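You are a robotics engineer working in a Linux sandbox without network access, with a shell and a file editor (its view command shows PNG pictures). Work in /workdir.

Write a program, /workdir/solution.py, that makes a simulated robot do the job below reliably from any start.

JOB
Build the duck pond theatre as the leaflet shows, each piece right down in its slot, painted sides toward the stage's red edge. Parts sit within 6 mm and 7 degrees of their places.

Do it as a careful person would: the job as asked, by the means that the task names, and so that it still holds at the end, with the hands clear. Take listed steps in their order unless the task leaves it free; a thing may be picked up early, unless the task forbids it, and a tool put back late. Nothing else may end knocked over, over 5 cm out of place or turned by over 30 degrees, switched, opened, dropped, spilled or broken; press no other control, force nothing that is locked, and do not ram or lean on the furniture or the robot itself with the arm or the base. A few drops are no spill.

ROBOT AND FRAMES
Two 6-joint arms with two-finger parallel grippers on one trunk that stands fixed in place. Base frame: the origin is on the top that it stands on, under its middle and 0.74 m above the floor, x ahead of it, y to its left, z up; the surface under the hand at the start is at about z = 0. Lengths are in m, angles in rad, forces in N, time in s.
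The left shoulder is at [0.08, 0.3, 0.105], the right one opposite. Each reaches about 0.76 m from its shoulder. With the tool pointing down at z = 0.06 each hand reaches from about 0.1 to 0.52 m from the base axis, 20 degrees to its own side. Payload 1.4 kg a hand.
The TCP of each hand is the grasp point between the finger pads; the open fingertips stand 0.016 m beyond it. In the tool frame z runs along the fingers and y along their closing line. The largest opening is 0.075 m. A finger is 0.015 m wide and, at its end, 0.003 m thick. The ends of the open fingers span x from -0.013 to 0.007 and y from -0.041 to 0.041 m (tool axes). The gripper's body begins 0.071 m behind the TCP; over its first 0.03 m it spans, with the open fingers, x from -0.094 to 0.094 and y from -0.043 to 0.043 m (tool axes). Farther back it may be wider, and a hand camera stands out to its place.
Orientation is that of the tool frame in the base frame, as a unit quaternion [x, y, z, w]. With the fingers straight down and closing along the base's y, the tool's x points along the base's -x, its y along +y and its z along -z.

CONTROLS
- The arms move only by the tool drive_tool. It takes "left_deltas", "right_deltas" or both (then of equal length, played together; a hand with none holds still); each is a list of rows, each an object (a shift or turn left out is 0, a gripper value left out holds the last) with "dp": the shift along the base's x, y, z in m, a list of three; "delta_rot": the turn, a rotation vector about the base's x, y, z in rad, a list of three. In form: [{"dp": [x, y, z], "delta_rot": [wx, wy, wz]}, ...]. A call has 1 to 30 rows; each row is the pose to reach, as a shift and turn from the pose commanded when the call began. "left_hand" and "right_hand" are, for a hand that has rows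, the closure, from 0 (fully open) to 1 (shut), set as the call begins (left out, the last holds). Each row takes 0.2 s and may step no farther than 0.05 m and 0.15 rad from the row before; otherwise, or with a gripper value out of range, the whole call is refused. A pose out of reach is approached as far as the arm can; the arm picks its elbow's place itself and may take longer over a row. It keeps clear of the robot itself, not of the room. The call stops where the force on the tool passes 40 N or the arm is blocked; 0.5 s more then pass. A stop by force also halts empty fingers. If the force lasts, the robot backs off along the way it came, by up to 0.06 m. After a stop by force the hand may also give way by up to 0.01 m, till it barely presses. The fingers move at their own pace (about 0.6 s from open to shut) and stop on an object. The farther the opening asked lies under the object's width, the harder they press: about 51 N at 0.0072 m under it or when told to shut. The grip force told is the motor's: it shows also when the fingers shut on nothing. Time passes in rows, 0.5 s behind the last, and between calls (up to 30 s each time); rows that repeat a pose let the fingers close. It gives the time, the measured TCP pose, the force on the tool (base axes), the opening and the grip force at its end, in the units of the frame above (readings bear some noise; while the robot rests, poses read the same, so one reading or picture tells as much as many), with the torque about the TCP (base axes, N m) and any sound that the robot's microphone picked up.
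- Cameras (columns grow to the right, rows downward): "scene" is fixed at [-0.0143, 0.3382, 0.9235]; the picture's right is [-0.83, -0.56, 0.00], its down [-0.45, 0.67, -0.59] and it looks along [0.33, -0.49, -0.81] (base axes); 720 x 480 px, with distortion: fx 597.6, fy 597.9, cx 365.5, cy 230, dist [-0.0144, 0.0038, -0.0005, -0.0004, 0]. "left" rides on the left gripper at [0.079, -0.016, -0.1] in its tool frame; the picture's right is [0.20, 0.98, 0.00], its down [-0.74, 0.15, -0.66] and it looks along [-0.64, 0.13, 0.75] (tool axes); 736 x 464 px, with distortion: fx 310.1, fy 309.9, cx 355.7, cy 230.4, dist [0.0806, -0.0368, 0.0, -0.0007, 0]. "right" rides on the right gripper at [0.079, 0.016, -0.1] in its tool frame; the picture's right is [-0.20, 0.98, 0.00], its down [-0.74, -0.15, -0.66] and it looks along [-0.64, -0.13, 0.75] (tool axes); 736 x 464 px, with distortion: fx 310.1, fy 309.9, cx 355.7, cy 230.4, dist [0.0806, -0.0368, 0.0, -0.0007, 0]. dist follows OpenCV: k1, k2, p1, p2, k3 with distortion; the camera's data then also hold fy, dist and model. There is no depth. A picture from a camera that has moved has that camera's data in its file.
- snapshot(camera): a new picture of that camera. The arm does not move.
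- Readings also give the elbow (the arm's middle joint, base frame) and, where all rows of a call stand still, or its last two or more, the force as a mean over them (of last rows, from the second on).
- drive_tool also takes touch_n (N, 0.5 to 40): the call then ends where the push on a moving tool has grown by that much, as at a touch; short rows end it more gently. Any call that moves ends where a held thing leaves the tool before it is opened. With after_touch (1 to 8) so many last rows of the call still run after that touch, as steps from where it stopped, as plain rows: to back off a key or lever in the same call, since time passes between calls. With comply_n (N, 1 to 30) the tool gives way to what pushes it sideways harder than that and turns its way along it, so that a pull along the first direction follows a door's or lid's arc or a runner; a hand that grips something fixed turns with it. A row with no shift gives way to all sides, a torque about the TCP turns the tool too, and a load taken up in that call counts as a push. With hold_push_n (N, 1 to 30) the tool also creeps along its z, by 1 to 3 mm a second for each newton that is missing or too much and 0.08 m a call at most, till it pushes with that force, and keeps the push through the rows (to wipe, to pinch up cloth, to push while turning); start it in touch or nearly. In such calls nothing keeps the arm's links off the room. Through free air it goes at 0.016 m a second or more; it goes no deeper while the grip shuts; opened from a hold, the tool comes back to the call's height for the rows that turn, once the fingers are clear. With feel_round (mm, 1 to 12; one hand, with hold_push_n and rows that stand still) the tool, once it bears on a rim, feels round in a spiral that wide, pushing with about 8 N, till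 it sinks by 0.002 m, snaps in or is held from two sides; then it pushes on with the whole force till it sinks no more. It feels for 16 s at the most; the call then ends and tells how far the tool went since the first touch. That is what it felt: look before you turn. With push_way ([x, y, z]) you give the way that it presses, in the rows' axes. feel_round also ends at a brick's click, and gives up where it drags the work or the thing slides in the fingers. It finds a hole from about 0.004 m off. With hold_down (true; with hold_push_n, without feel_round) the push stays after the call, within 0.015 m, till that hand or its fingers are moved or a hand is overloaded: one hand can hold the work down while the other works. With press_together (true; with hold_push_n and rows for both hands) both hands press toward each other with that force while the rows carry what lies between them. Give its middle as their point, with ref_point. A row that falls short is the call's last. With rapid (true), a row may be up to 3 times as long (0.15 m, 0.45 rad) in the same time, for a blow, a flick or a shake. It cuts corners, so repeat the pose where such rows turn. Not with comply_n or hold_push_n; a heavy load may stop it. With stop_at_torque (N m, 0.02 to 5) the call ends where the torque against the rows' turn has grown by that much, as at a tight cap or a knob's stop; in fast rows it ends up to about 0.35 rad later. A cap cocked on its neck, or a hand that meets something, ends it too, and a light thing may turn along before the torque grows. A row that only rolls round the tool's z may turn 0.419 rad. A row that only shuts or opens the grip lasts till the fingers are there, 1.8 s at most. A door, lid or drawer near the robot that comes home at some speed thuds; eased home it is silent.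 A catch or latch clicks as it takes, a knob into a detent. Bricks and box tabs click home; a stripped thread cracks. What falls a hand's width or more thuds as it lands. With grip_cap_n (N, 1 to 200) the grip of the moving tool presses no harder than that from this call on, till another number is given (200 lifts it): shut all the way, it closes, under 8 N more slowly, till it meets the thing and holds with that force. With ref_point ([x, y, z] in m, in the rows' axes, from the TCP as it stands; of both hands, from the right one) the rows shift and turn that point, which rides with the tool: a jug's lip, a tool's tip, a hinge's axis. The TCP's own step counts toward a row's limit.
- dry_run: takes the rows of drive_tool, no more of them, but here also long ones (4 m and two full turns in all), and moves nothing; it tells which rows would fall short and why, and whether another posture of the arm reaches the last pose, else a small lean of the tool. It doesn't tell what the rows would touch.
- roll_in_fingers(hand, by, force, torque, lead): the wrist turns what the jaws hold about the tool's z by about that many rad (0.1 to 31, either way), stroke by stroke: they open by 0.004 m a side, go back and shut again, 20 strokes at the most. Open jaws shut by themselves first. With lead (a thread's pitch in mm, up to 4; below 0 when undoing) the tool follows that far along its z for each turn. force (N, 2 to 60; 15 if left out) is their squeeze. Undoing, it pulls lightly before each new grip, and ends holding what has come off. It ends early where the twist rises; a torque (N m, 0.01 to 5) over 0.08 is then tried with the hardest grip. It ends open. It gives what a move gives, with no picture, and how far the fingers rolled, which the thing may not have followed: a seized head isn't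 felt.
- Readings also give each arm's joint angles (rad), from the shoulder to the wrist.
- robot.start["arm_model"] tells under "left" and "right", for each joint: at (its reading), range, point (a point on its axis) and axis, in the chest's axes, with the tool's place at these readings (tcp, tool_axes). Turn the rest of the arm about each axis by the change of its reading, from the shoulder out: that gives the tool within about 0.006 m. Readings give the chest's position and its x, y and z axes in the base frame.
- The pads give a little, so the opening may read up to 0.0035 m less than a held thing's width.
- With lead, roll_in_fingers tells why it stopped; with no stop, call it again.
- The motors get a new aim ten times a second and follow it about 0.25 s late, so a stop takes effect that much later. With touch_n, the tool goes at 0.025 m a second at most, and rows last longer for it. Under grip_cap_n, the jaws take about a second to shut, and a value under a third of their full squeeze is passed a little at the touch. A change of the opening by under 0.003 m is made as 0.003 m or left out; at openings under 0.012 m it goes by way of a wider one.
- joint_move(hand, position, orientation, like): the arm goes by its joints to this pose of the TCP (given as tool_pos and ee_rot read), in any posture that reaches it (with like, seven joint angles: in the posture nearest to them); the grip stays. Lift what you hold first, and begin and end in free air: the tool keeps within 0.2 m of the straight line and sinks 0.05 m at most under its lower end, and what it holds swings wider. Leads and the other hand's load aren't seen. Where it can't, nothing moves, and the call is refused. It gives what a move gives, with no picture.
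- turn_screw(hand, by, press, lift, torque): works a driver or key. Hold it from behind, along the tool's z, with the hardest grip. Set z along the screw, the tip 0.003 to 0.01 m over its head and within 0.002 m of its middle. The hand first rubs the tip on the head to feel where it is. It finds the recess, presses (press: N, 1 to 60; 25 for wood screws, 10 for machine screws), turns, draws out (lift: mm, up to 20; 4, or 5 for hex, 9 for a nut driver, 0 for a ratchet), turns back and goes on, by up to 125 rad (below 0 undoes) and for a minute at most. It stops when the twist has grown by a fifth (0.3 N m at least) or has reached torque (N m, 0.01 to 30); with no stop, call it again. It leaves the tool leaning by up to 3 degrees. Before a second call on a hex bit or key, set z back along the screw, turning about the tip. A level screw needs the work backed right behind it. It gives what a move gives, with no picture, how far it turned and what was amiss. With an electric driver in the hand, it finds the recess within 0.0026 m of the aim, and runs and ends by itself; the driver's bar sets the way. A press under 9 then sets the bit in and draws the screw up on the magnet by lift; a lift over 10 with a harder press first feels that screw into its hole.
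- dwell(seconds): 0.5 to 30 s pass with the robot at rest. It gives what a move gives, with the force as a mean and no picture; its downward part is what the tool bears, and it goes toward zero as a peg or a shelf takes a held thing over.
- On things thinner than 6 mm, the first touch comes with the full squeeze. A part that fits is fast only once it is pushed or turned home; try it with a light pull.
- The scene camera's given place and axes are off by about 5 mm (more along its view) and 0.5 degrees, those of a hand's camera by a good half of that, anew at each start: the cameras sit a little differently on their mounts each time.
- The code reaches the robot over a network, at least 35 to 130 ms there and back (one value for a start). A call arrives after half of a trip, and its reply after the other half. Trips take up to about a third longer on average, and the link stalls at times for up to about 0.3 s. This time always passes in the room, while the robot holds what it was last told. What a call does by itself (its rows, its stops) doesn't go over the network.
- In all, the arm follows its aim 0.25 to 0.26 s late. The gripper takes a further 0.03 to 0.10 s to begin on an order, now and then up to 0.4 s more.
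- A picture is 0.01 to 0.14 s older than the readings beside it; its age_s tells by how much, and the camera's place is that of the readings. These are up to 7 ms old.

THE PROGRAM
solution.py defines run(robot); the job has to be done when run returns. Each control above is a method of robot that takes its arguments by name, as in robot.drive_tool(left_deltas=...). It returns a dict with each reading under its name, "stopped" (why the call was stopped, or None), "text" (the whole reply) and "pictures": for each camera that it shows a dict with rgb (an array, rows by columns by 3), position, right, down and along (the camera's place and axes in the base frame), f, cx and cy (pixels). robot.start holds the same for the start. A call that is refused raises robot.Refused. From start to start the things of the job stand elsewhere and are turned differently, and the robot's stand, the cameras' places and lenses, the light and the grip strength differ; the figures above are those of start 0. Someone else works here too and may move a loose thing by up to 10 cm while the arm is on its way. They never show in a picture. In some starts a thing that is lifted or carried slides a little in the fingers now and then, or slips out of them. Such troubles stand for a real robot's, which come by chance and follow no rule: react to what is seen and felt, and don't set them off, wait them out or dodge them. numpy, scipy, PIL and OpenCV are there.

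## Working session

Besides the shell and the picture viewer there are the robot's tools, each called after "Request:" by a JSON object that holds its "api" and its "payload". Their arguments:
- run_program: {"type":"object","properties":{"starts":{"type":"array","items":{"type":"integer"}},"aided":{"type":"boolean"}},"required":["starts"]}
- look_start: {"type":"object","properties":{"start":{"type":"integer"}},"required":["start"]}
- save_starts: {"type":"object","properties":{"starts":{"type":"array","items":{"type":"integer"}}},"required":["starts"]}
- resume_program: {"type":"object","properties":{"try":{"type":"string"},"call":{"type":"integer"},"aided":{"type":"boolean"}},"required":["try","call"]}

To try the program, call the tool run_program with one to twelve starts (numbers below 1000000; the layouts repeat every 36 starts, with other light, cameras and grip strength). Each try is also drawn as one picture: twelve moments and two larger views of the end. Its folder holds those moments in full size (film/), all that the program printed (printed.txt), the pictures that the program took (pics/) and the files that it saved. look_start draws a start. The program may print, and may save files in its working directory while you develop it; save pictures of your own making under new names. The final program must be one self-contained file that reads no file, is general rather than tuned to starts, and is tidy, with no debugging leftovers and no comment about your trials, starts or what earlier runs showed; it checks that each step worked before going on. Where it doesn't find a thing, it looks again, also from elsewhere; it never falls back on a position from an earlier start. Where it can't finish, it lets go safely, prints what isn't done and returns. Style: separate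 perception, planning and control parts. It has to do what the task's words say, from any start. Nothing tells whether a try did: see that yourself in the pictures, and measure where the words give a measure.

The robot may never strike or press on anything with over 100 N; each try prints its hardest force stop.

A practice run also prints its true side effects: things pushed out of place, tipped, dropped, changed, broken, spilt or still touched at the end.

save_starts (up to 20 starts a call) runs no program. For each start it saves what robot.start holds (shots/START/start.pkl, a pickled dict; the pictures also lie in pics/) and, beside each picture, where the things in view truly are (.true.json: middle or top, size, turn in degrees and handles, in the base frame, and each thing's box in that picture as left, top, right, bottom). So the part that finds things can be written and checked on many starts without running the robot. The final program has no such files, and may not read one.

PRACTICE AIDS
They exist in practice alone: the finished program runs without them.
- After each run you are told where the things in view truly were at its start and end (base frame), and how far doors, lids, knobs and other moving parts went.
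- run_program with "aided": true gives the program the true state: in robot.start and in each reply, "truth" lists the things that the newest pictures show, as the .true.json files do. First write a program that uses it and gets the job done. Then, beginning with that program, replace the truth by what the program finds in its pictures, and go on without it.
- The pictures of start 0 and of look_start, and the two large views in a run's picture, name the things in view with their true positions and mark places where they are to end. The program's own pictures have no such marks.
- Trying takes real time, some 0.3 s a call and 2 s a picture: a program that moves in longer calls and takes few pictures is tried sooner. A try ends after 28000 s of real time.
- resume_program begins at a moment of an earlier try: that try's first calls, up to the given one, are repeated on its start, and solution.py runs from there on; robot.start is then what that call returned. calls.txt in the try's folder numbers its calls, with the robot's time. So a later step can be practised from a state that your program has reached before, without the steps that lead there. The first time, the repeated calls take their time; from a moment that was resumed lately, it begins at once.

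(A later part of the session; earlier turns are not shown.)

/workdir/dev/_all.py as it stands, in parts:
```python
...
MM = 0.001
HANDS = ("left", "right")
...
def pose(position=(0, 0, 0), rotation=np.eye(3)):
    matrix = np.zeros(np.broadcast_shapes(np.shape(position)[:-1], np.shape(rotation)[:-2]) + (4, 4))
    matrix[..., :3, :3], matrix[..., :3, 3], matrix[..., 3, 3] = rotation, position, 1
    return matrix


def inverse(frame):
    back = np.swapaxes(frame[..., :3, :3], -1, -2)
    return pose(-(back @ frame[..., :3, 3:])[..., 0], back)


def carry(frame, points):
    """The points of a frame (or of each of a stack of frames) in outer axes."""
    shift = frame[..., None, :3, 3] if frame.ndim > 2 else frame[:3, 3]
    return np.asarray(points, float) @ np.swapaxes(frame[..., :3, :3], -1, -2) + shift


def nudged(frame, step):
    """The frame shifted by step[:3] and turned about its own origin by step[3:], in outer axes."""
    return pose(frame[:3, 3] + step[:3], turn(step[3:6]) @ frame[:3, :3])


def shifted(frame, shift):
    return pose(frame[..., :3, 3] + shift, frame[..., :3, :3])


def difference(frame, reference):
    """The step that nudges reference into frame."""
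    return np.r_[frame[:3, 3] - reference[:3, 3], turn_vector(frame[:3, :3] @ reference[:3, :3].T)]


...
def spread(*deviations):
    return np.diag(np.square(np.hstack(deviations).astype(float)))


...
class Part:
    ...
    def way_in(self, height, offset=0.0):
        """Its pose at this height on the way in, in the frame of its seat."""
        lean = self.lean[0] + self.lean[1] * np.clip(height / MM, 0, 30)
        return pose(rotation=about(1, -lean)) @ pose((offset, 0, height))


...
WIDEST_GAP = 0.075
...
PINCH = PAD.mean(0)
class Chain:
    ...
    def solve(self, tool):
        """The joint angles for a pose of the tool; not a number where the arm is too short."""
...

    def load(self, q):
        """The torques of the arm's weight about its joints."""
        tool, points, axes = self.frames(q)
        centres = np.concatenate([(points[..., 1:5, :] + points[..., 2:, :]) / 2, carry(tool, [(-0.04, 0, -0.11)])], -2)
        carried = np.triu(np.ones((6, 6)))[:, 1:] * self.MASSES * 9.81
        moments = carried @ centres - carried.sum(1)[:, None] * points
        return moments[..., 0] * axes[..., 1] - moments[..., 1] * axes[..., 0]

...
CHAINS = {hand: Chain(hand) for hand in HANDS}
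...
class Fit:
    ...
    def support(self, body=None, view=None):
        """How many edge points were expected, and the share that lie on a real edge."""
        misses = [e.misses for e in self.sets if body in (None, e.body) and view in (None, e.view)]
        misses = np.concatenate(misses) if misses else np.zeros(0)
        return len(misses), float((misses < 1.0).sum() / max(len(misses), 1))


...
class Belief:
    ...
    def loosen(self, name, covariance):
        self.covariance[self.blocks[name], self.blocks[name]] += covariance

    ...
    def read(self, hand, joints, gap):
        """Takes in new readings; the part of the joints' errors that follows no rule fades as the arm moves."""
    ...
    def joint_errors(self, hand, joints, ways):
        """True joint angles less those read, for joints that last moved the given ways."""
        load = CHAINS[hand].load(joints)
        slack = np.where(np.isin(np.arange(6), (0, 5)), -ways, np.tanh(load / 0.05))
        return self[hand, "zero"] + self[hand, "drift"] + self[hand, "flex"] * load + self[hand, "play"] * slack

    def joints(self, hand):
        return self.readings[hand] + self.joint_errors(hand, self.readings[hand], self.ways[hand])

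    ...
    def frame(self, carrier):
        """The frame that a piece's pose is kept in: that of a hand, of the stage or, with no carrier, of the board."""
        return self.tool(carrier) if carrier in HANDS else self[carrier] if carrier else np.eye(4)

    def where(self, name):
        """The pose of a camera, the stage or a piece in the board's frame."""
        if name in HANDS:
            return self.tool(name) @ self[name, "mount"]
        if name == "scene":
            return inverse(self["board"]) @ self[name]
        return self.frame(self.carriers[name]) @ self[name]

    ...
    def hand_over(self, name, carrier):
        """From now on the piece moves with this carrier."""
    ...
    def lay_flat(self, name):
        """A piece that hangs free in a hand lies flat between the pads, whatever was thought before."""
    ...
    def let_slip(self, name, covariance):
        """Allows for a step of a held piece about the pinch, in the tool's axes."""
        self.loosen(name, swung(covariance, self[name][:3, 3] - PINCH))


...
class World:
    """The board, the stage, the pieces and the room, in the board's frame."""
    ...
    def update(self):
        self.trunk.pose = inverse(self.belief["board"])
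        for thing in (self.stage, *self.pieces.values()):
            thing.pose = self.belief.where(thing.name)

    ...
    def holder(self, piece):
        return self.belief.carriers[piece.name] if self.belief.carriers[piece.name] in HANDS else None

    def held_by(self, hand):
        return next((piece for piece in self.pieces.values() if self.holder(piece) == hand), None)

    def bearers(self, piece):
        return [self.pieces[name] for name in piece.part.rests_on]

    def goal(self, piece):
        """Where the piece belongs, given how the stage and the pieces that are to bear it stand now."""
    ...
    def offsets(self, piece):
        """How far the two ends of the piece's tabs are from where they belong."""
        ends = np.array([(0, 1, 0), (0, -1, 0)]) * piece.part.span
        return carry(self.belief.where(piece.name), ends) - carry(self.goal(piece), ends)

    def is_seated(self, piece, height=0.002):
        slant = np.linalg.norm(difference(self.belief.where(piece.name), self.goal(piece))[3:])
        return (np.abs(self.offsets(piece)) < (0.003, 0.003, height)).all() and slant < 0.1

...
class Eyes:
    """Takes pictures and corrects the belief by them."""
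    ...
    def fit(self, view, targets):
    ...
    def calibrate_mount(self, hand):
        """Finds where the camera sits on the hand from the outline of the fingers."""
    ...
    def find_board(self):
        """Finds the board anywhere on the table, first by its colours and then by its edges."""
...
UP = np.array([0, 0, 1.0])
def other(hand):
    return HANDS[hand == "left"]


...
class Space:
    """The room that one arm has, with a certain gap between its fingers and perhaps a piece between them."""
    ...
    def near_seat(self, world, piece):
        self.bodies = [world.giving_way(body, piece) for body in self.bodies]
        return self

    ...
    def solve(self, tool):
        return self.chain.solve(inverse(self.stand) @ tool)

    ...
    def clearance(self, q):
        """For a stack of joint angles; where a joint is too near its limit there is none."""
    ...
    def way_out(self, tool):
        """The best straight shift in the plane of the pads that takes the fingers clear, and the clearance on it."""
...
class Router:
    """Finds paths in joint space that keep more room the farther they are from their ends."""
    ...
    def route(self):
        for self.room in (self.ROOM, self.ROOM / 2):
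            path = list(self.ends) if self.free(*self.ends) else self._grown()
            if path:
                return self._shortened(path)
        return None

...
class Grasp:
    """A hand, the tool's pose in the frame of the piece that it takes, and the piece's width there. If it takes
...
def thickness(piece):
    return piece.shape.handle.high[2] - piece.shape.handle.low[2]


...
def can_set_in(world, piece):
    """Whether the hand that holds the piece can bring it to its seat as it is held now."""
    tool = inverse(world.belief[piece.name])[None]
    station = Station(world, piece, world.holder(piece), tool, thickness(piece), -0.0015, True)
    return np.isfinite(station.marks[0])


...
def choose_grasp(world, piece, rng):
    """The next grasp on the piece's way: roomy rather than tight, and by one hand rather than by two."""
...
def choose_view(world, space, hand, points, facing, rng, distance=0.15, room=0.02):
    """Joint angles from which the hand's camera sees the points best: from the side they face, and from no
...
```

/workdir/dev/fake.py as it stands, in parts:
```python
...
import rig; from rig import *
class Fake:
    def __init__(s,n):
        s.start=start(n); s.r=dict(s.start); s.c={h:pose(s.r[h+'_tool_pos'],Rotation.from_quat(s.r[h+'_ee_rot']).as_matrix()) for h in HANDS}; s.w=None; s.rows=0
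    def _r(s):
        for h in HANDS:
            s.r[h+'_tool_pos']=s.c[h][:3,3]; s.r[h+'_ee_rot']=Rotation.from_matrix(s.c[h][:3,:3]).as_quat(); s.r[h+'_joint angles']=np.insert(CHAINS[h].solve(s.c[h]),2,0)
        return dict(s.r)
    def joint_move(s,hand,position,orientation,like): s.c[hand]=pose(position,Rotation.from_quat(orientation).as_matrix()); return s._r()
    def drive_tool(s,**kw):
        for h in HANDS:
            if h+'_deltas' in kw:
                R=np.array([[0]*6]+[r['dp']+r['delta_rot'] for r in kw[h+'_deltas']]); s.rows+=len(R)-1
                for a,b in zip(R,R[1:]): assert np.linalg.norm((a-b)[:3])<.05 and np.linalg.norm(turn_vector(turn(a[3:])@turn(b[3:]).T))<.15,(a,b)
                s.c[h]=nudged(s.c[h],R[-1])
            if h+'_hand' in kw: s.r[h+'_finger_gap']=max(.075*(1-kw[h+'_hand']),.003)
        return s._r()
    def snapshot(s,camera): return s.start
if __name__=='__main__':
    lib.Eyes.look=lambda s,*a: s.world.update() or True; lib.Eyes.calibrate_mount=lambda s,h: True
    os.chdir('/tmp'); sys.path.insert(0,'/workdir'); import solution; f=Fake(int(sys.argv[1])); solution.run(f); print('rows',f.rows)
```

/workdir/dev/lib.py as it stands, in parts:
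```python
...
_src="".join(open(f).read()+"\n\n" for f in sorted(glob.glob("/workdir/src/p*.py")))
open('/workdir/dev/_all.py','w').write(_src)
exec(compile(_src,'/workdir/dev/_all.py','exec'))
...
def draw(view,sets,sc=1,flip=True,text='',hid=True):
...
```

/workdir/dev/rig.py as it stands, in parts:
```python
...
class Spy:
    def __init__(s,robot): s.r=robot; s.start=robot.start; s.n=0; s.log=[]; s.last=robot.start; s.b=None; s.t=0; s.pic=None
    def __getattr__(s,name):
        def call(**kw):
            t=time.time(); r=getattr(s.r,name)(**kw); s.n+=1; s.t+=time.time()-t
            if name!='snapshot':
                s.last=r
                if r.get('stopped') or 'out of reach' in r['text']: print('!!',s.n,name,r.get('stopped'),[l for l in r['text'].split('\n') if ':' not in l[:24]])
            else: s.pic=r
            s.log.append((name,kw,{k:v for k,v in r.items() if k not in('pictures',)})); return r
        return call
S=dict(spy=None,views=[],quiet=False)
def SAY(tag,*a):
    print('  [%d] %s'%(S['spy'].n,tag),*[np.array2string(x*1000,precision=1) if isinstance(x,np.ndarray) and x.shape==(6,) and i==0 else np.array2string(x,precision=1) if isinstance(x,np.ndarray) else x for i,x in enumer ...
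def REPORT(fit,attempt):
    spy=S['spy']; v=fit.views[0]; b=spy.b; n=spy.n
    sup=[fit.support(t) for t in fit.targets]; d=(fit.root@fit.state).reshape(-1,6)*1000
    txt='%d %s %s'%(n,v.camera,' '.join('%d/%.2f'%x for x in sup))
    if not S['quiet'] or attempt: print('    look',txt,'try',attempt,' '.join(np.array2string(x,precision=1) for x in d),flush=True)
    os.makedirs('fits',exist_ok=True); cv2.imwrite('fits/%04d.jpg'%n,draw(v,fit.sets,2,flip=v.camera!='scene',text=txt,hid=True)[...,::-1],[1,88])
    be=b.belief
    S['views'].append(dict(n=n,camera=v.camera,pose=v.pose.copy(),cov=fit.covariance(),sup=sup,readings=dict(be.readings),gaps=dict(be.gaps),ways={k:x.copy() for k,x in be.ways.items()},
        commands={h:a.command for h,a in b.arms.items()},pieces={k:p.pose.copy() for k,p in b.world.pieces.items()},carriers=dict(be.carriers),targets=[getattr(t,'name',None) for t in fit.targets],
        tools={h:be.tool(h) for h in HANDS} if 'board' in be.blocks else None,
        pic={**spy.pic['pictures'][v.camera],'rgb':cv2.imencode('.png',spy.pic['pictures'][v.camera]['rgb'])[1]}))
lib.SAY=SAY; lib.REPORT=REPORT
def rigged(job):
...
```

```bash
cd /workdir; cat > src/p8_control.py <<'E'
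# ======================================================================================
# Control
# ======================================================================================


class Trouble(Exception):
    """A step did not work."""


def read_joints(reply, hand):
    """The joint angles are told coarsely, so they are refined by the tool's pose. The third of seven is not a joint."""
    chain, q = CHAINS[hand], np.delete(reply[hand + "_joint angles"], 2)
    tool = pose(reply[hand + "_tool_pos"], Rotation.from_quat(reply[hand + "_ee_rot"]).as_matrix())
    rates, noise = chain.rates(q), spread([0.17] * 3, [1] * 3)
    return q + rates.T @ np.linalg.solve(rates @ rates.T + noise, difference(tool, chain.tool(q)))


def damped_step(rates, wanted, chosen):
    """The step of the chosen joints that comes nearest to the wanted change."""
    rates = rates * chosen
    return np.linalg.solve(rates.T @ rates + 1e-4 * np.eye(6), rates.T @ wanted)


class Arm:
    """Drives one arm. A moving joint trails its command by a lead that grows with its load. A resting joint sticks
    till the command is half as far ahead again, so it cannot make a step much smaller than its lead."""
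    LEAD = np.array([0.0045, 0.003, 0.013, 0.008, 0.008, 0.0085])
    LEAD_PER_LOAD = np.array([0, 0.0018, 0, 0.008, 0.018, 0])
    LEAST_STEP = 0.8

    def __init__(self, robot, hand, belief):
        self.robot, self.hand, self.belief, self.chain = robot, hand, belief, CHAINS[hand]
        self.command, self.extra = None, {1: np.zeros(6), -1: np.zeros(6)}
        self._note(robot.start)

    @property
    def reading(self):
        return self.belief.readings[self.hand]

    @property
    def gap(self):
        return self.belief.gaps[self.hand]

    @property
    def tool(self):
        return self.belief.tool(self.hand)

    def _note(self, reply):
        for hand in HANDS:
            self.belief.read(hand, read_joints(reply, hand), reply[hand + "_finger_gap"])

    def _friction(self, q):
        return self.LEAD + self.LEAD_PER_LOAD * np.abs(self.chain.load(q))

    def _lead(self, q, ways):
        return ways * self._friction(q) + np.abs(ways) * np.where(ways > 0, self.extra[1], self.extra[-1])

    def _learn(self, ways):
        """Corrects the leads of the joints that have just moved freely these ways."""
        surprise = self.command - self.reading - self._lead(self.reading, ways)
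        for way in (1, -1):
            self.extra[way] += 0.6 * np.where(ways == way, np.clip(surprise, -0.008, 0.008), 0)

    def anchor(self):
        """Makes the present pose the commanded one, which the robot does not tell."""
        q = np.clip(self.reading, self.chain.LOW + 0.01, self.chain.HIGH - 0.01)
        tool = self.chain.tool(q)
        self._note(self.robot.joint_move(hand=self.hand, position=tool[:3, 3].tolist(), like=np.insert(q, 2, 0).tolist(),
                                         orientation=Rotation.from_matrix(tool[:3, :3]).as_quat().tolist()))
        self.command = q

    def send(self, commands, gap=None):
        """Plays commanded joint angles, one set a row; a step that is too long for a row takes several."""
        options = {} if gap is None else {self.hand + "_hand": float(np.clip(1 - gap / WIDEST_GAP, 0, 1))}
        rows = [self.command]
        for q in np.clip(commands, self.chain.LOW + 0.004, self.chain.HIGH - 0.004):
            step = difference(self.chain.tool(q), self.chain.tool(rows[-1]))
            count = int(max(np.linalg.norm(step[:3]) / 0.044, np.linalg.norm(step[3:]) / 0.135)) + 1
            rows += list(np.linspace(rows[-1], q, count + 1)[1:])
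        for first in range(1, len(rows), 30):
            part, origin, self.command = rows[first:first + 30], self.chain.tool(self.command), None
            steps = [difference(tool, origin) for tool in self.chain.tool(part)]
            deltas = [{"dp": step[:3].tolist(), "delta_rot": step[3:].tolist()} for step in steps]
            reply = self.robot.drive_tool(**{self.hand + "_deltas": deltas}, **options)
            self._note(reply)
            if reply["stopped"] or "out of reach" in reply["text"]:
                raise Trouble("the %s arm stopped: %s" % (self.hand, reply["stopped"] or "out of reach"))
            self.command = part[-1]

    def grip(self, gap, rows=3):
        self.send([self.command] * rows, gap)

    def travel(self, space, path):
        """Follows a path of true joint angles, slowly where there is little room."""
        self.extra = {way: 0.6 * extra for way, extra in self.extra.items()}
        rows = []
        for a, b in zip(path, path[1:]):
            q = np.linspace(a, b, 60)
            tools = self.chain.tool(q)
            shift = np.linalg.norm(np.diff(tools[:, :3, 3], axis=0), axis=1)
            swing = np.linalg.norm(np.diff(tools[:, :3, :3], axis=0), axis=(1, 2)) / np.sqrt(2)
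            pace = np.clip(0.9 * minimum_filter1d(space.clearance(q), 9)[1:], 0.007, 0.032)
            times = np.r_[0, np.cumsum(np.maximum(shift, 0.26 * swing) / pace)]
            marks = np.interp(np.linspace(0, times[-1], int(times[-1]) + 2)[1:], times, np.linspace(0, 1, 60))
            q, ways = a + (b - a) * np.r_[marks, 1, 1][:, None], np.sign(b - a)
            rows += list(q - self.belief.joint_errors(self.hand, q, ways) + self._lead(q, ways))
        self.send(rows + rows[-1:])
        self.belief.ways[self.hand] = ways

    def glide(self, tool, pace=0.006):
        """Moves the tool in a straight line to a pose in the board's frame. Tells the ways of the joints that slid."""
        start, before = self.tool, self.reading
        step = difference(tool, start)
        count = int(max(np.linalg.norm(step[:3]), 0.2 * np.linalg.norm(step[3:])) / pace) + 1
        line = np.array([nudged(start, step * part) for part in np.linspace(0, 1, count + 1)])
        path = self.chain.solve(inverse(self.belief.stand(self.hand)) @ line)
        if np.isnan(path).any():
            raise Trouble("the %s arm does not reach" % self.hand)
        ways, rows = self.belief.ways[self.hand].copy(), []
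        moving = np.abs(path - path[0]).max(0) > 0.15 * self._friction(before)
        for last, q in zip(path, path[1:]):
            ways = np.where(moving & (np.abs(q - last) > 1e-4), np.sign(q - last), ways)
            aim = q - self.belief.joint_errors(self.hand, q - (path[0] - before), ways)
            rows.append(np.where(moving, aim + self._lead(aim, np.sign(ways)), self.command))
        self.send([rows[0] - 0.8 * moving * (path[1] - path[0])] + rows + rows[-1:] * 2)
        return np.where(moving & (ways * (self.reading - before) > 0.004), np.sign(ways), 0)

    def rates(self, point):
        """How a frame that rides with the tool shifts and turns with each joint, in the board's frame."""
        q, stand = self.belief.joints(self.hand), self.belief.stand(self.hand)
        moved = stand @ self.chain.tool(q + 1e-5 * np.eye(6)) @ point
        return np.array([difference(frame, self.tool @ point) for frame in moved]).T / 1e-5

    def _trim(self, point, miss, weights):
        """One small correction by as few joints as serve. Those with too small a step to make back off first, upward."""
        rates, friction, wanted = self.rates(point), self._friction(self.reading), -weights @ miss
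        weighted = weights @ rates
        scatter = np.square(0.1 * friction * np.linalg.norm(weighted, axis=0))
        steps = [damped_step(weighted, wanted, np.array(chosen)) for chosen in itertools.product((0, 1), repeat=6)][1:]
        step = min(steps, key=lambda s: np.square(weighted @ s - wanted).sum() + scatter[s != 0].sum() + 1e-4 * s @ s)
        small = np.abs(step) < self.LEAST_STEP * friction
        ways = np.where(small & (np.abs(rates[2]) > 0.05), -np.sign(rates[2]) * (step != 0), np.sign(step))
        slack = np.where(ways == 0, self.belief.ways[self.hand], ways)
        aim = self.belief.joints(self.hand) + step - self.belief.joint_errors(self.hand, self.reading, slack)
        back = ways * (np.minimum(ways * aim, ways * self.reading) - self.LEAST_STEP * friction) + self._lead(aim, -ways)
        ahead = np.where(ways == 0, self.command, aim + self._lead(aim, ways))
        self.send([np.where(small & (ways != 0), back, ahead)] * 3 + [ahead] * 4)
        self.belief.ways[self.hand] = slack
        return ways

    def settle(self, aim, weights, tolerance, point=np.eye(4), tries=5):
        """Brings a frame that rides with the tool to the aim, till the weighted miss is within the tolerance."""
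        for _ in range(tries):
            miss = difference(self.tool @ point, aim)
            if np.linalg.norm(weights @ miss) < tolerance:
                break
            far = np.linalg.norm(miss[:3]) > 0.005 or np.linalg.norm(miss[3:]) > 0.04
            self._learn(self.glide(aim @ inverse(point)) if far else self._trim(point, miss, weights))
            SAY("settle", difference(self.tool @ point, aim), "glide" if far else "trim")

    def plunge_step(self, point, depth):
        """A step about straight down in which every joint either moves enough to slide or stays."""
        weights, least = np.array([1, 1, 4, 0.04, 0.04, 0.04]), self.LEAST_STEP * self._friction(self.reading)
        rates, chosen = weights[:, None] * self.rates(point), np.ones(6, bool)
        while True:
            step = damped_step(rates, weights * (0, 0, -depth, 0, 0, 0), chosen)
            sizes = np.where(chosen, np.abs(step) / least, np.inf)
            if sizes.min() > 1 or chosen.sum() == 1:
                return step
            chosen[sizes.argmin()] = False

    def plunge(self, step):
        ways = np.sign(step)
        ready = self.reading + np.where(ways == 0, 0.4 * (self.command - self.reading), self._lead(self.reading, ways))
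        self.send([ready - 0.2 * ways * self._friction(self.reading)] * 2 + [ready + step] * 4)
E
cat > src/p9_job.py <<'E'
# ======================================================================================
# The job
# ======================================================================================


class Builder:
    PARKED = np.array([-0.75, -0.35, 1.45, 1.1, 1.57, 0.0])
    ROUGHLY = np.diag([1, 1, 0.5, 0.05, 0.05, 0.05])
    FEELERS = np.array([(0, 0), (0, 0), (1, 0), (-1, 0), (0, 1.3), (0, -1.3)]) * MM

    def __init__(self, robot):
        self.robot, self.world = robot, World()
        self.belief, self.eyes = self.world.belief, Eyes(robot, self.world)
        self.arms = {hand: Arm(robot, hand, self.belief) for hand in HANDS}
        self.rng = np.random.default_rng(1)

    # Moving about

    def space(self, hand, **options):
        held = self.world.held_by(hand)
        return Space(self.world, hand, self.arms[hand].gap, held, held and self.belief[held.name], **options)

    def go(self, hand, q):
        if q is None or np.isnan(q).any():
            raise Trouble("the %s arm does not reach" % hand)
        space = self.space(hand)
        path = Router(space, self.belief.joints(hand), q, self.rng).route()
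        if path is None:
            raise Trouble("no free path for the %s arm" % hand)
        self.arms[hand].travel(space, path)

    def park(self, hand):
        if np.abs(self.belief.joints(hand) - self.PARKED).max() > 0.15:
            self.go(hand, self.PARKED)

    def withdraw(self, hand, space):
        """Draws open fingers off what is between them."""
        arm, space.LEAST_MARGIN = self.arms[hand], 0.01
        out = space.way_out(arm.tool)[0]
        arm.glide(shifted(arm.tool, -0.035 * arm.tool[:3, 2] if out is None else out))

    # Looking

    def look(self, camera, *pieces):
        sight = self.eyes.look(camera, *pieces)
        if sight.get(self.world.stage) is False:
            SAY("stage missed")
            self.belief.loosen("stage", 60 * World.BRUSHED)
            sight = self.eyes.look(camera, *pieces)
        return sight

    def watch(self, hand, points, facing, pieces=(), **options):
        """Moves a hand to where it sees the points, and looks."""
        self.go(hand, choose_view(self.world, self.space(hand), hand, points, facing, self.rng, **options))
        return self.look(hand, *pieces)

    def prepare(self):
        if not self.eyes.find_board():
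            raise Trouble("the stage is not in sight")
        for hand, arm in self.arms.items():
            arm.anchor()
            self.eyes.calibrate_mount(hand)
            arm.glide(shifted(arm.tool, 0.03 * UP), 0.02)
            self.park(hand)
        for hand, arm in self.arms.items():
            side = -CHAINS[hand].side
            for (x, y), (u, v), distance in (((0.03, 0.12), (-0.3, 0.2), 0.33), ((0, 0), (0, 1), 0.25), ((0.03, 0.2), (-0.8, -0.3), 0.25)):
                spots = np.array(list(itertools.product((-0.08, 0, 0.08), (-0.1, 0, 0.1), [0.03]))) + (x, side * y, 0)
                self.watch(hand, spots, (u, side * v, 1), distance=distance, room=0.039)
                if arm.gap > 0.05:
                    arm.grip(0.014, 5)
                    self.eyes.calibrate_mount(hand)
            self.park(hand)

    def feel(self, piece):
        """Makes sure by the gap between the fingers that the piece is still there."""
        hand = self.world.holder(piece)
        if self.arms[hand].gap < 0.0015:
            self.belief.hand_over(piece.name, None)
            piece.lost = True
            raise Trouble("the %s has slipped out of the %s hand" % (piece.name, hand))

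    def check_grip(self, piece):
        """Finds how the piece sits in its hand now, with the other hand's camera and its own."""
        hand, near = self.world.holder(piece), (piece, *self.world.bearers(piece))
        for slide, facing in ((0.006, (-1, 0, 0.3)), (0.012, (-1, 0, 1)), (0.015, (1, 0, 1))):
            self.feel(piece)
            self.belief.let_slip(piece.name, spread(slide, 0, slide, 0, 10 * slide, 0))
            self.world.update()
            points = carry(piece.pose, piece.shape.points[piece.shape.rank < 40 / len(piece.shape.rank)])
            if self.watch(other(hand), points, piece.pose[:3, :3] @ facing, near).get(piece):
                self.look(hand, *near)
                return
        raise Trouble("the %s is not to be seen in the hand" % piece.name)

    def look_both(self, piece):
        near = (piece, *self.world.bearers(piece))
        sights = [self.look(hand, *near).get(piece) for hand in sorted(HANDS, key=lambda hand: hand == self.world.holder(piece))]
        return any(sights)

    # Taking

    def close_on(self, piece, grasp):
        hand, arm = grasp.hand, self.arms[grasp.hand]
        if abs(arm.gap - grasp.width - Grasp.OPENING) > 0.0025:
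            arm.grip(grasp.width + Grasp.OPENING)
        space, planned = self.space(hand), piece.pose
        space.LEAST_MARGIN = 0.02
        out = space.way_out(planned @ grasp.tool)[0]
        if out is None:
            raise Trouble("no way for the fingers to the %s" % piece.name)
        self.go(hand, space.solve(shifted(planned @ grasp.tool, out)))
        if self.look(hand, piece).get(piece) is False or np.linalg.norm(piece.pose[:3, 3] - planned[:3, 3]) > 0.012:
            raise Trouble("the %s is not where it was" % piece.name)
        weights = np.diag([0.5, 1, 0.5, 0.03, 0.03, 0.03]) @ np.kron(np.eye(2), arm.tool[:3, :3].T)
        arm.settle(shifted(piece.pose @ grasp.tool, out), weights, 0.002, tries=2)
        arm.glide(piece.pose @ grasp.tool)
        self.look(hand, piece)
        arm.settle(piece.pose @ grasp.tool, weights, 0.001, tries=3)
        arm.grip(0, 6)
        SAY("shut", difference(arm.tool, piece.pose @ grasp.tool), arm.gap)
        if not -0.004 < arm.gap - grasp.width < 0.002 or arm.gap < 0.0015:
            raise Trouble("the fingers have missed the %s" % piece.name)

    def take(self, piece, grasp):
        arm = self.arms[grasp.hand]
        self.park(other(grasp.hand))
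        self.close_on(piece, grasp)
        self.belief.loosen(piece.name, World.IN_SLOT)
        self.belief.hand_over(piece.name, grasp.hand)
        lifted = shifted(arm.tool, (piece.part.gates[0, 0] + 0.008) * UP)
        arm.glide(lifted, 0.003)
        if arm.tool[2, 3] < lifted[2, 3] - 0.003:
            arm.glide(shifted(lifted, 0.002 * UP), 0.003)
        self.belief.loosen("board", spread(0.0002, 0.0002, 0, 0, 0, 0.0005))
        self.belief.lay_flat(piece.name)
        self.belief.let_slip(piece.name, spread(0.002, 0, 0.002, 0, 0.02, 0))
        self.feel(piece)
        self.look(grasp.hand, piece)
        SAY("grip", difference(self.belief[piece.name], inverse(grasp.tool)))

    def pass_on(self, piece, grasp):
        giver = self.arms[other(grasp.hand)]
        self.park(grasp.hand)
        self.go(giver.hand, grasp.offer)
        self.check_grip(piece)
        self.close_on(piece, grasp)
        self.feel(piece)
        self.belief.hand_over(piece.name, grasp.hand)
        giver.grip(giver.gap + Grasp.OPENING + 0.001, 4)
        self.belief.lay_flat(piece.name)
        self.withdraw(giver.hand, self.space(giver.hand))
        self.park(giver.hand)

    # Setting in

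    def tool_for(self, piece, height, offset=0.0):
        return self.world.goal(piece) @ piece.part.way_in(height, offset) @ inverse(self.belief[piece.name])

    def bring(self, piece):
        """Carries the piece to the roomiest height from which it can sink straight to its seat."""
        hand, (gate, offset) = self.world.holder(piece), piece.part.gates[0]
        space, yielding = self.space(hand, alone=True), self.space(hand, alone=True).near_seat(self.world, piece)
        space.LEAST_MARGIN = yielding.LEAST_MARGIN = 0.02
        q = space.solve(np.array([self.tool_for(piece, gate + rise, offset) for rise in np.arange(0.006, 0.06, 0.004)]))
        room = np.where(np.minimum.accumulate(yielding.clearance(q)) > -0.002, np.minimum(space.clearance(q), 0.022), -1)
        self.park(other(hand))
        self.go(hand, q[np.argmax(room - 1e-4 * np.arange(len(q)))])

    def pass_gate(self, piece, gate, offset):
        """Lines the piece up over a gate and lets it plunge through; where it catches, lifts it and aims anew."""
        arm, part, tip = self.arms[self.world.holder(piece)], piece.part, pose((0, 0, -gate))

        def height():
            return self.world.offsets(piece)[:, 2].max()

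        for attempt, feeler in enumerate(self.FEELERS):
            arm.settle(self.tool_for(piece, gate + 0.004, offset), self.ROUGHLY, 0.002, tries=2)
            self.feel(piece)
            self.belief.let_slip(piece.name, spread(0.001, 0.0001, 0.001, 0.002, 0.01, 0.002))
            for bearer in self.world.bearers(piece):
                self.belief.loosen(bearer.name, 0.3 * World.IN_SLOT)
            if not self.look_both(piece):
                raise Trouble("the %s has moved in the fingers" % piece.name)
            point = self.belief[piece.name] @ tip
            way = arm.rates(point) @ arm.plunge_step(point, 0.009)
            way /= -way[2]
            entry = shifted(self.world.goal(piece) @ part.way_in(gate - 0.001, offset) @ tip, (*feeler, 0))
            weights = np.diag([1, 0.8, 0.2, max(0.02, 0.3 * part.span), 0.02, max(0.015, part.span)])
            weights[:2, 2] = weights.diagonal()[:2] * way[:2]
            arm.settle(nudged(entry, -0.0045 * way), weights, 0.0006, point, 6)
            arm.plunge(arm.plunge_step(point, max(height() - gate + 0.0055, 0.005)))
            SAY("plunged", self.world.offsets(piece).ravel(), attempt)
            if height() > gate - 0.003:
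                arm.glide(self.tool_for(piece, gate - 0.007, offset), 0.003)
                SAY("pushed", self.world.offsets(piece).ravel())
            self.belief.loosen("stage", World.BRUSHED)
            if height() < gate - 0.0025:
                return
        raise Trouble("the %s does not go in" % piece.name)

    def set_in(self, piece):
        hand = self.world.holder(piece)
        arm = self.arms[hand]
        self.bring(piece)
        self.check_grip(piece)
        if not can_set_in(self.world, piece):
            return
        for gate, offset in piece.part.gates:
            self.pass_gate(piece, gate, offset)
        arm.glide(self.tool_for(piece, 0), 0.003)
        self.belief.let_slip(piece.name, spread(0.002, 0.0003, 0.002, 0.01, 0.02, 0.01))
        for bearer in self.world.bearers(piece):
            self.belief.loosen(bearer.name, World.IN_SLOT)
        seen = self.look_both(piece)
        SAY("sunk", self.world.offsets(piece).ravel(), seen)
        if not seen or not self.world.is_seated(piece, piece.part.gates[-1, 0] - 0.003):
            raise Trouble("the %s is not down in its seat" % piece.name)
        self.belief.hand_over(piece.name, "stage")
        arm.grip(thickness(piece) + Grasp.RELEASE, 4)
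        self.withdraw(hand, self.space(hand).near_seat(self.world, piece))
        self.belief.loosen("stage", World.BRUSHED)
        self.belief.loosen(piece.name, spread(0.001, 0.001, 0.003, 0.02, 0.025, 0.01))
        for bearer in self.world.bearers(piece):
            self.belief.loosen(bearer.name, World.IN_SLOT)
        seen = self.look_both(piece)
        SAY("left", self.world.offsets(piece).ravel(), seen)

    # The whole

    def come_clear(self):
        """After a step has failed: lifts what is held out of its slot and draws empty hands back."""
        for arm in self.arms.values():
            if arm.command is None:
                arm.anchor()
        for hand, arm in sorted(self.arms.items(), key=lambda item: bool(self.world.held_by(item[0]))):
            space = self.space(hand)
            space.LEAST_MARGIN = 0
            if self.world.held_by(hand):
                room = space.clearance(space.line(arm.tool, 0.04 * UP))
                arm.glide(shifted(arm.tool, 0.004 * np.argmax(np.minimum(room, 0.006)) * UP), 0.003)
            elif space.clearance(self.belief.joints(hand)[None])[0] < 0.006:
                arm.grip(arm.gap + 0.006 if arm.gap < 0.02 else None, 4)
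                self.withdraw(hand, self.space(hand))

    def advance(self, piece):
        """Does the next thing that the piece needs."""
        self.world.update()
        if piece.lost:
            raise Trouble("the %s is lost" % piece.name)
        if self.world.holder(piece) and can_set_in(self.world, piece):
            return self.set_in(piece)
        grasp = choose_grasp(self.world, piece, self.rng)
        if grasp is None:
            raise Trouble("no way to grasp the %s" % piece.name)
        SAY("grasp", piece.name, grasp.hand, grasp.tool[:3, 2], carry(grasp.tool, PINCH) * 1000)
        return self.pass_on(piece, grasp) if self.world.holder(piece) else self.take(piece, grasp)

    def is_done(self, piece):
        return not piece.lost and not self.world.holder(piece) and self.world.is_seated(piece)

    def install(self, piece):
        troubled = False
        for _ in range(10):
            if self.is_done(piece):
                break
            try:
                if troubled:
                    self.come_clear()
                self.advance(piece)
                troubled = False
            except (Trouble, self.robot.Refused) as trouble:
                print("Trying again:", trouble)
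                troubled = True
        return self.is_done(piece)
E
python - <<'E'
s=open('/workdir/dev/rig.py').read()
s=s.replace("s.r=robot; s.start","s.r=robot; s.Refused=robot.Refused; s.start")
s=s.replace("s.log.append((name,kw,{k:v for k,v in r.items() if k not in('pictures',)})); return r","s.log.append((name,kw,{k:v for k,v in r.items() if k not in('pictures','text')})); return r")
i=s.index('def REPORT'); j=s.index('lib.SAY=SAY')
s=s[:i]+'''def REPORT(fit,attempt):
    spy=S['spy']; v=fit.views[0]; b=spy.b; n=spy.n
    sup=[fit.support(t) for t in fit.targets]; d=(fit.root@fit.state).reshape(-1,6)*1000
    txt='%d %s %s'%(n,v.camera,' '.join('%s:%d/%.2f'%(getattr(t,'name','b')[:5],*x) for t,x in zip(fit.targets,sup)))
    print('    look',txt,' '.join(np.array2string(x,precision=1).replace('  ',' ') for x in d),flush=True)
    os.makedirs('fits',exist_ok=True); cv2.imwrite('fits/%04d.jpg'%n,draw(v,fit.sets,2,flip=v.camera!='scene',text=txt,hid=True)[...,::-1],[1,80])
    be=b.belief; pic=spy.pic['pictures'][v.camera]
    if not os.path.exists('fits/%04d.png'%n): cv2.imwrite('fits/%04d.png'%n,pic['rgb'][...,::-1],[16,1])
    S['views'].append(dict(n=n,camera=v.camera,pose=v.pose.copy(),sup=sup,readings=dict(be.readings),gaps=dict(be.gaps),ways={k:x.copy() for k,x in be.ways.items()},
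        commands={h:a.command for h,a in b.arms.items()},pieces={k:p.pose.copy() for k,p in b.world.pieces.items()},stage=b.world.stage.pose.copy(),carriers=dict(be.carriers),targets=[getattr(t,'name',None) for t in fit.targets],
        tools={h:be.tool(h) for h in HANDS} if 'board' in be.blocks else None,pic={k:x for k,x in pic.items() if k!='rgb'}))
'''+s[j:]
i=s.index('def load')
s=s[:i]+'''def folder(run,st='*'): return sorted(glob.glob('/workdir/runs/%03d_start%s'%(run,st)))[0]
class Pic(dict):
    def __missing__(s,k):
        if k!='rgb': raise KeyError(k)
        return cv2.imread(s.path)[...,::-1]
def load(run,st='*'):
    f=folder(run,st); d=pickle.load(open(f+'/log.pkl','rb'))
    for v in d['views']:
        if 'rgb' in v['pic']: v['pic']['rgb']=cv2.imdecode(v['pic']['rgb'],1)
        else: v['pic']=Pic(v['pic']); v['pic'].path=f+'/fits/%04d.png'%v['n']
    return d
def checkpoint(b,tag):
    os.makedirs('state',exist_ok=True)
    pickle.dump(dict(belief=b.belief.__dict__,lost={k:p.lost for k,p in b.world.pieces.items()},arms={h:(a.command,a.extra) for h,a in b.arms.items()}),open('state/%04d.pkl'%S['spy'].n,'wb'))
    print('== [%d] %s t=%.0f cpu=%.0f'%(S['spy'].n,tag,S['spy'].last['time_s'],time.process_time()),flush=True)
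    pickle.dump(dict(log=S['spy'].log,views=S['views']),open('log.pkl','wb'))
def restore(b,run,st,n):
    d=pickle.load(open(folder(run,st)+'/state/%04d.pkl'%n,'rb')); b.belief.__dict__.update(d['belief'])
    for k,p in b.world.pieces.items(): p.lost=d['lost'][k]
    for h,a in b.arms.items(): a.command,a.extra=d['arms'][h]
    b.world.update()
'''
open('/workdir/dev/rig.py','w').write(s)
s=open('/workdir/dev/fake.py').read()
s=s.replace("class Fake:\n","class Fake:\n    class Refused(Exception): pass\n").replace("lambda s,*a: s.world.update() or True","lambda s,c,*a: s.world.update() or dict.fromkeys([s.world.board,s.world.stage,*a],True)")
s=s.replace("s.r[h+'_finger_gap']=max(.075*(1-kw[h+'_hand']),.003)","s.r[h+'_finger_gap']=.075*(1-kw[h+'_hand']) or S.get('width',.004)-.0008")
open('/workdir/dev/fake.py','w').write(s)
E
sed -i '1i import os; os.environ["OPENBLAS_NUM_THREADS"]=os.environ["OMP_NUM_THREADS"]="1"' dev/lib.py
sed -i "s|^open('/workdir/dev/_all.py','w').write(_src)|if open('/workdir/dev/_all.py').read()!=_src: open('/workdir/dev/_all.py','w').write(_src)|" dev/lib.py
cat > solution.py <<'E'
import sys; sys.path.insert(0,'/workdir/dev')
from rig import *
def job(b,spy):
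    b.prepare()
    for p in b.world.pieces.values():
        S['width']=thickness(p); checkpoint(b,p.name)
        if not b.install(p):
            print('FAILED',p.name)
            if b.world.holder(p): break
    checkpoint(b,'end')
    for h in HANDS: b.park(h)
run=rigged(job)
E
cd dev; timeout 550 python fake.py 0 2>&1 | grep -v settle | head -120
```

```text
== [19] sky t=0 cpu=7
  [19] grasp sky left [ 0.  -0.8 -0.6] [  0.   0. 103.]
  [27] shut [-0.8  0.9 -6.4  6.4 16.7  3.9] 0.0032
  [28] grip [-6.   0.  -3.  -0.  -6.4  0. ]
  [37] plunged [ 0.1  0.   7.6 -0.1  0.   7.3] 0
  [38] sunk [ 0.6 -0.3  2.8  0.9 -0.3  3.3] True
  [40] left [ 0.6 -0.3  2.8  0.9 -0.3  3.3] True
  [40] grasp sky right [ 0.   0.3 -0.9] [  0.   0. 103.]
  [51] shut [ 0.4 -0.2  0.1 -3.7 -9.3 -5.9] 0.0032
  [52] grip [ 0.5 -0.   0.3  0.   3.8 -0. ]
  [60] plunged [-0.7 -0.3  6.7 -0.7 -0.3  7. ] 0
  [61] sunk [-1.1  2.1  0.  -1.   2.1 -0.7] True
  [63] left [-1.1  2.1  0.  -1.   2.1 -0.7] True
== [63] sun t=0 cpu=15
  [63] grasp sun right [ 0.   0.6 -0.8] [ 0.   0.  -0.3]
  [73] shut [-1.4 -1.3 -2.3 -4.7  3.1  2.9] 0.01
  [74] grip [-2.5  0.  -1.   0.  -4.7  0. ]
  [82] plunged [-5.4  0.1 17.2 -5.5  0.1 17.3] 0
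  [86] plunged [-1.5  0.1  9.9 -1.6  0.1  9.9] 0
  [89] plunged [-0.7 -0.2  2.4 -0.6 -0.2  2.4] 0
  [90] sunk [ 0.7 -0.2  0.6  0.7 -0.2  0.6] True
  [92] left [ 0.7 -0.2  0.6  0.7 -0.2  0.6] True
== [92] hill t=0 cpu=18
  [92] grasp hill right [ 0.  0. -1.] [ 0.  33.  69.6]
  [101] shut [-0.2 -0.  -1.  -1.7  2.7  1.4] 0.0032
  [102] grip [-0.1 -0.  -1.   0.  -1.7  0. ]
  [111] plunged [-0.6 -0.8  6.9 -0.8 -0.8  6.6] 0
  [112] sunk [-0.3 -0.9 -0.7 -0.3 -0.9 -0.4] True
  [114] left [-0.3 -0.9 -0.7 -0.3 -0.9 -0.4] True
== [114] apple tree t=0 cpu=23
  [114] grasp apple tree left [ 0.  -0.3 -0.9] [ 0.  0. 64.]
  [124] shut [  1.1  -0.5   5.8  -9.3 -13.   -2.1] 0.0032
  [125] grip [ 3.2 -0.   5.1  0.   9.3 -0. ]
  [135] plunged [-0.4  0.5  6.2 -0.2  0.5  6. ] 0
  [136] sunk [-0.2  0.1 -0.4 -0.3  0.1 -0.4] True
  [138] left [-0.2  0.1 -0.4 -0.3  0.1 -0.4] True
== [138] cherry tree t=0 cpu=28
  [138] grasp cherry tree right [ 0.   0.3 -0.9] [  0.  -10.5  91.5]
  [147] shut [-0.   0.  -1.5  2.2 -8.2  3.1] 0.0032
  [149] grip [-0.3  0.  -1.5 -0.   2.2  0. ]
  [157] plunged [-0.8  0.1  6.8 -0.9  0.1  6.6] 0
  [158] sunk [-0.5 -0.6 -1.  -0.5 -0.6 -0.9] True
  [160] left [-0.5 -0.6 -1.  -0.5 -0.6 -0.9] True
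== [160] long wave t=0 cpu=33
  [160] grasp long wave right [ 0.   0.3 -0.9] [ 0. 11. 18.]
  [170] shut [-0.1  0.4 -0.8  2.4 -0.   0.4] 0.0032
  [171] grip [ 0.1  0.  -0.9  0.   2.4  0. ]
  [178] plunged [-0.3 -0.5  6.8 -0.  -0.5  6.5] 0
  [179] sunk [-0.2 -0.6 -0.9 -0.2 -0.6 -0.6] True
  [181] left [-0.2 -0.6 -0.9 -0.2 -0.6 -0.6] True
== [181] mother duck t=0 cpu=40
  [181] grasp mother duck left [ 0.  -0.2 -1. ] [ 0.   2.2 18.7]
  [192] shut [ 0.1 -0.  -0.9  0.  -6.1 -1. ] 0.0032
  [193] grip [-0.1 -0.  -0.9  0.  -0.  -0. ]
  [204] plunged [-0.2  0.5  7.  -0.2  0.5  6.9] 0
  [205] sunk [-0.1  0.3  0.6 -0.1  0.3  0.6] True
  [207] left [-0.1  0.3  0.6 -0.1  0.3  0.6] True
== [207] first duckling t=0 cpu=44
  [207] grasp first duckling right [ 0.  0. -1.] [ 0.  -2.3 13.4]
  [218] shut [ -1.1  -1.3  -5.1 -13.2   5.8   2.7] 0.0032
  [219] grip [ -1.5  -0.   -5.2   0.  -13.2   0. ]
  [225] plunged [-0.6 -0.2  6.9 -0.6 -0.2  6.9] 0
  [226] sunk [-0.7 -0.3 -0.7 -0.6 -0.3 -0.8] True
  [228] left [-0.7 -0.3 -0.7 -0.6 -0.3 -0.8] True
== [228] second duckling t=0 cpu=49
  [228] grasp second duckling right [ 0.  0. -1.] [ 0.  -2.3 13.4]
  [237] shut [  0.6   0.9   0.7  -0.4 -10.4   5.2] 0.0032
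  [238] grip [ 0.9  0.   0.7 -0.  -0.4  0. ]
  [246] plunged [-0.5  0.   7.  -0.5  0.   7.1] 0
  [247] sunk [-0.4 -0.3 -0.5 -0.4 -0.3 -0.5] True
  [249] left [-0.4 -0.3 -0.5 -0.4 -0.3 -0.5] True
== [249] left reed t=0 cpu=54
  [249] grasp left reed right [ 0.  -0.2 -1. ] [ 0.   0.  14.5]
  [257] shut [  0.5  -0.2   1.   -1.8 -10.2   3.3] 0.0032
  [258] grip [-0.4  0.   0.9 -0.  -1.8  0. ]
  [267] plunged [-0.3 -0.6  7.3 -0.3 -0.6  7.2] 0
  [268] sunk [-0.1 -0.5 -0.5 -0.1 -0.5 -0.5] True
  [270] left [-0.1 -0.5 -0.5 -0.1 -0.5 -0.5] True
== [270] right reed t=0 cpu=58
  [270] grasp right reed right [ 0.  0. -1.] [ 0.   0.  14.5]
  [279] shut [-0.2 -0.  -1.   1.  -3.5 -1.4] 0.0032
  [280] grip [-0. -0. -1.  0. -1. -0.]
  [286] plunged [-0.8 -0.3  6.7 -0.8 -0.3  6.6] 0
  [287] sunk [-0.9 -0.7 -1.2 -0.9 -0.7 -1.1] True
  [289] left [-0.9 -0.7 -1.2 -0.9 -0.7 -1.1] True
== [289] short wave t=0 cpu=65
  [289] grasp short wave right [ 0.   0.2 -1. ] [ 0.   9.2 14.5]
  [301] shut [ 0.4  0.8  4.4  9.3 -3.5 -1.3] 0.0032
  [302] grip [ 1.7  0.   4.1 -0.   9.3 -0. ]
  [307] plunged [-0.7 -0.4  6.8 -0.3 -0.4  7. ] 0
  [308] sunk [-0.6  0.  -0.7 -0.7  0.  -0.8] True
  [310] left [-0.6  0.  -0.7 -0.7  0.  -0.8] True
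== [310] left pillar t=0 cpu=70
  [310] grasp left pillar right [ 0.  0. -1.] [ 0.  0. 64.]
  [318] shut [  0.3   0.5   0.3  -1.7 -10.8   0.9] 0.0092
  [319] grip [ 0.4  0.   0.3 -0.  -1.7  0. ]
  [327] plunged [-0.7 -1.5  6.5 -0.8 -1.5  6.5] 0
  [328] sunk [ 0.1 -1.6 -1.1  0.2 -1.6 -1. ] True
  [330] left [ 0.1 -1.6 -1.1  0.2 -1.6 -1. ] True
== [330] right pillar t=0 cpu=75
  [330] grasp right pillar right [ 0.   0.3 -0.9] [ 0.  -3.  21.3]
  [338] shut [ 0.6  0.5  0.8 -3.  -4.3 -0.9] 0.0092
  [339] grip [-0.6 -0.   0.7  0.   3.   0. ]
  [346] plunged [-0.9  0.2  6.9 -1.   0.2  7. ] 0
  [347] sunk [-0.4  0.3 -0.6 -0.4  0.3 -0.6] True
  [349] left [-0.4  0.3 -0.6 -0.4  0.3 -0.6] True
== [349] arch t=0 cpu=79
  [349] grasp arch left [ 0.  -0.8 -0.6] [ 0.   0.  19.6]
  [360] shut [-0.5  0.6  6.6 -5.5 -4.3 -1.7] 0.0122
  [361] grip [ 4.8 -0.   4.6  0.   5.5 -0. ]
  [369] plunged [ 0.1 -0.9  4.8  0.1 -0.9  3.8] 0
  [370] sunk [ 0.4 -0.8  0.5  0.4 -0.8  1.7] True
  [372] left [ 0.4 -0.8  0.5  0.4 -0.8  1.7] True
== [372] end t=0 cpu=85
calls 375 real 86 in calls 0 cpu 86
rows 4064
```

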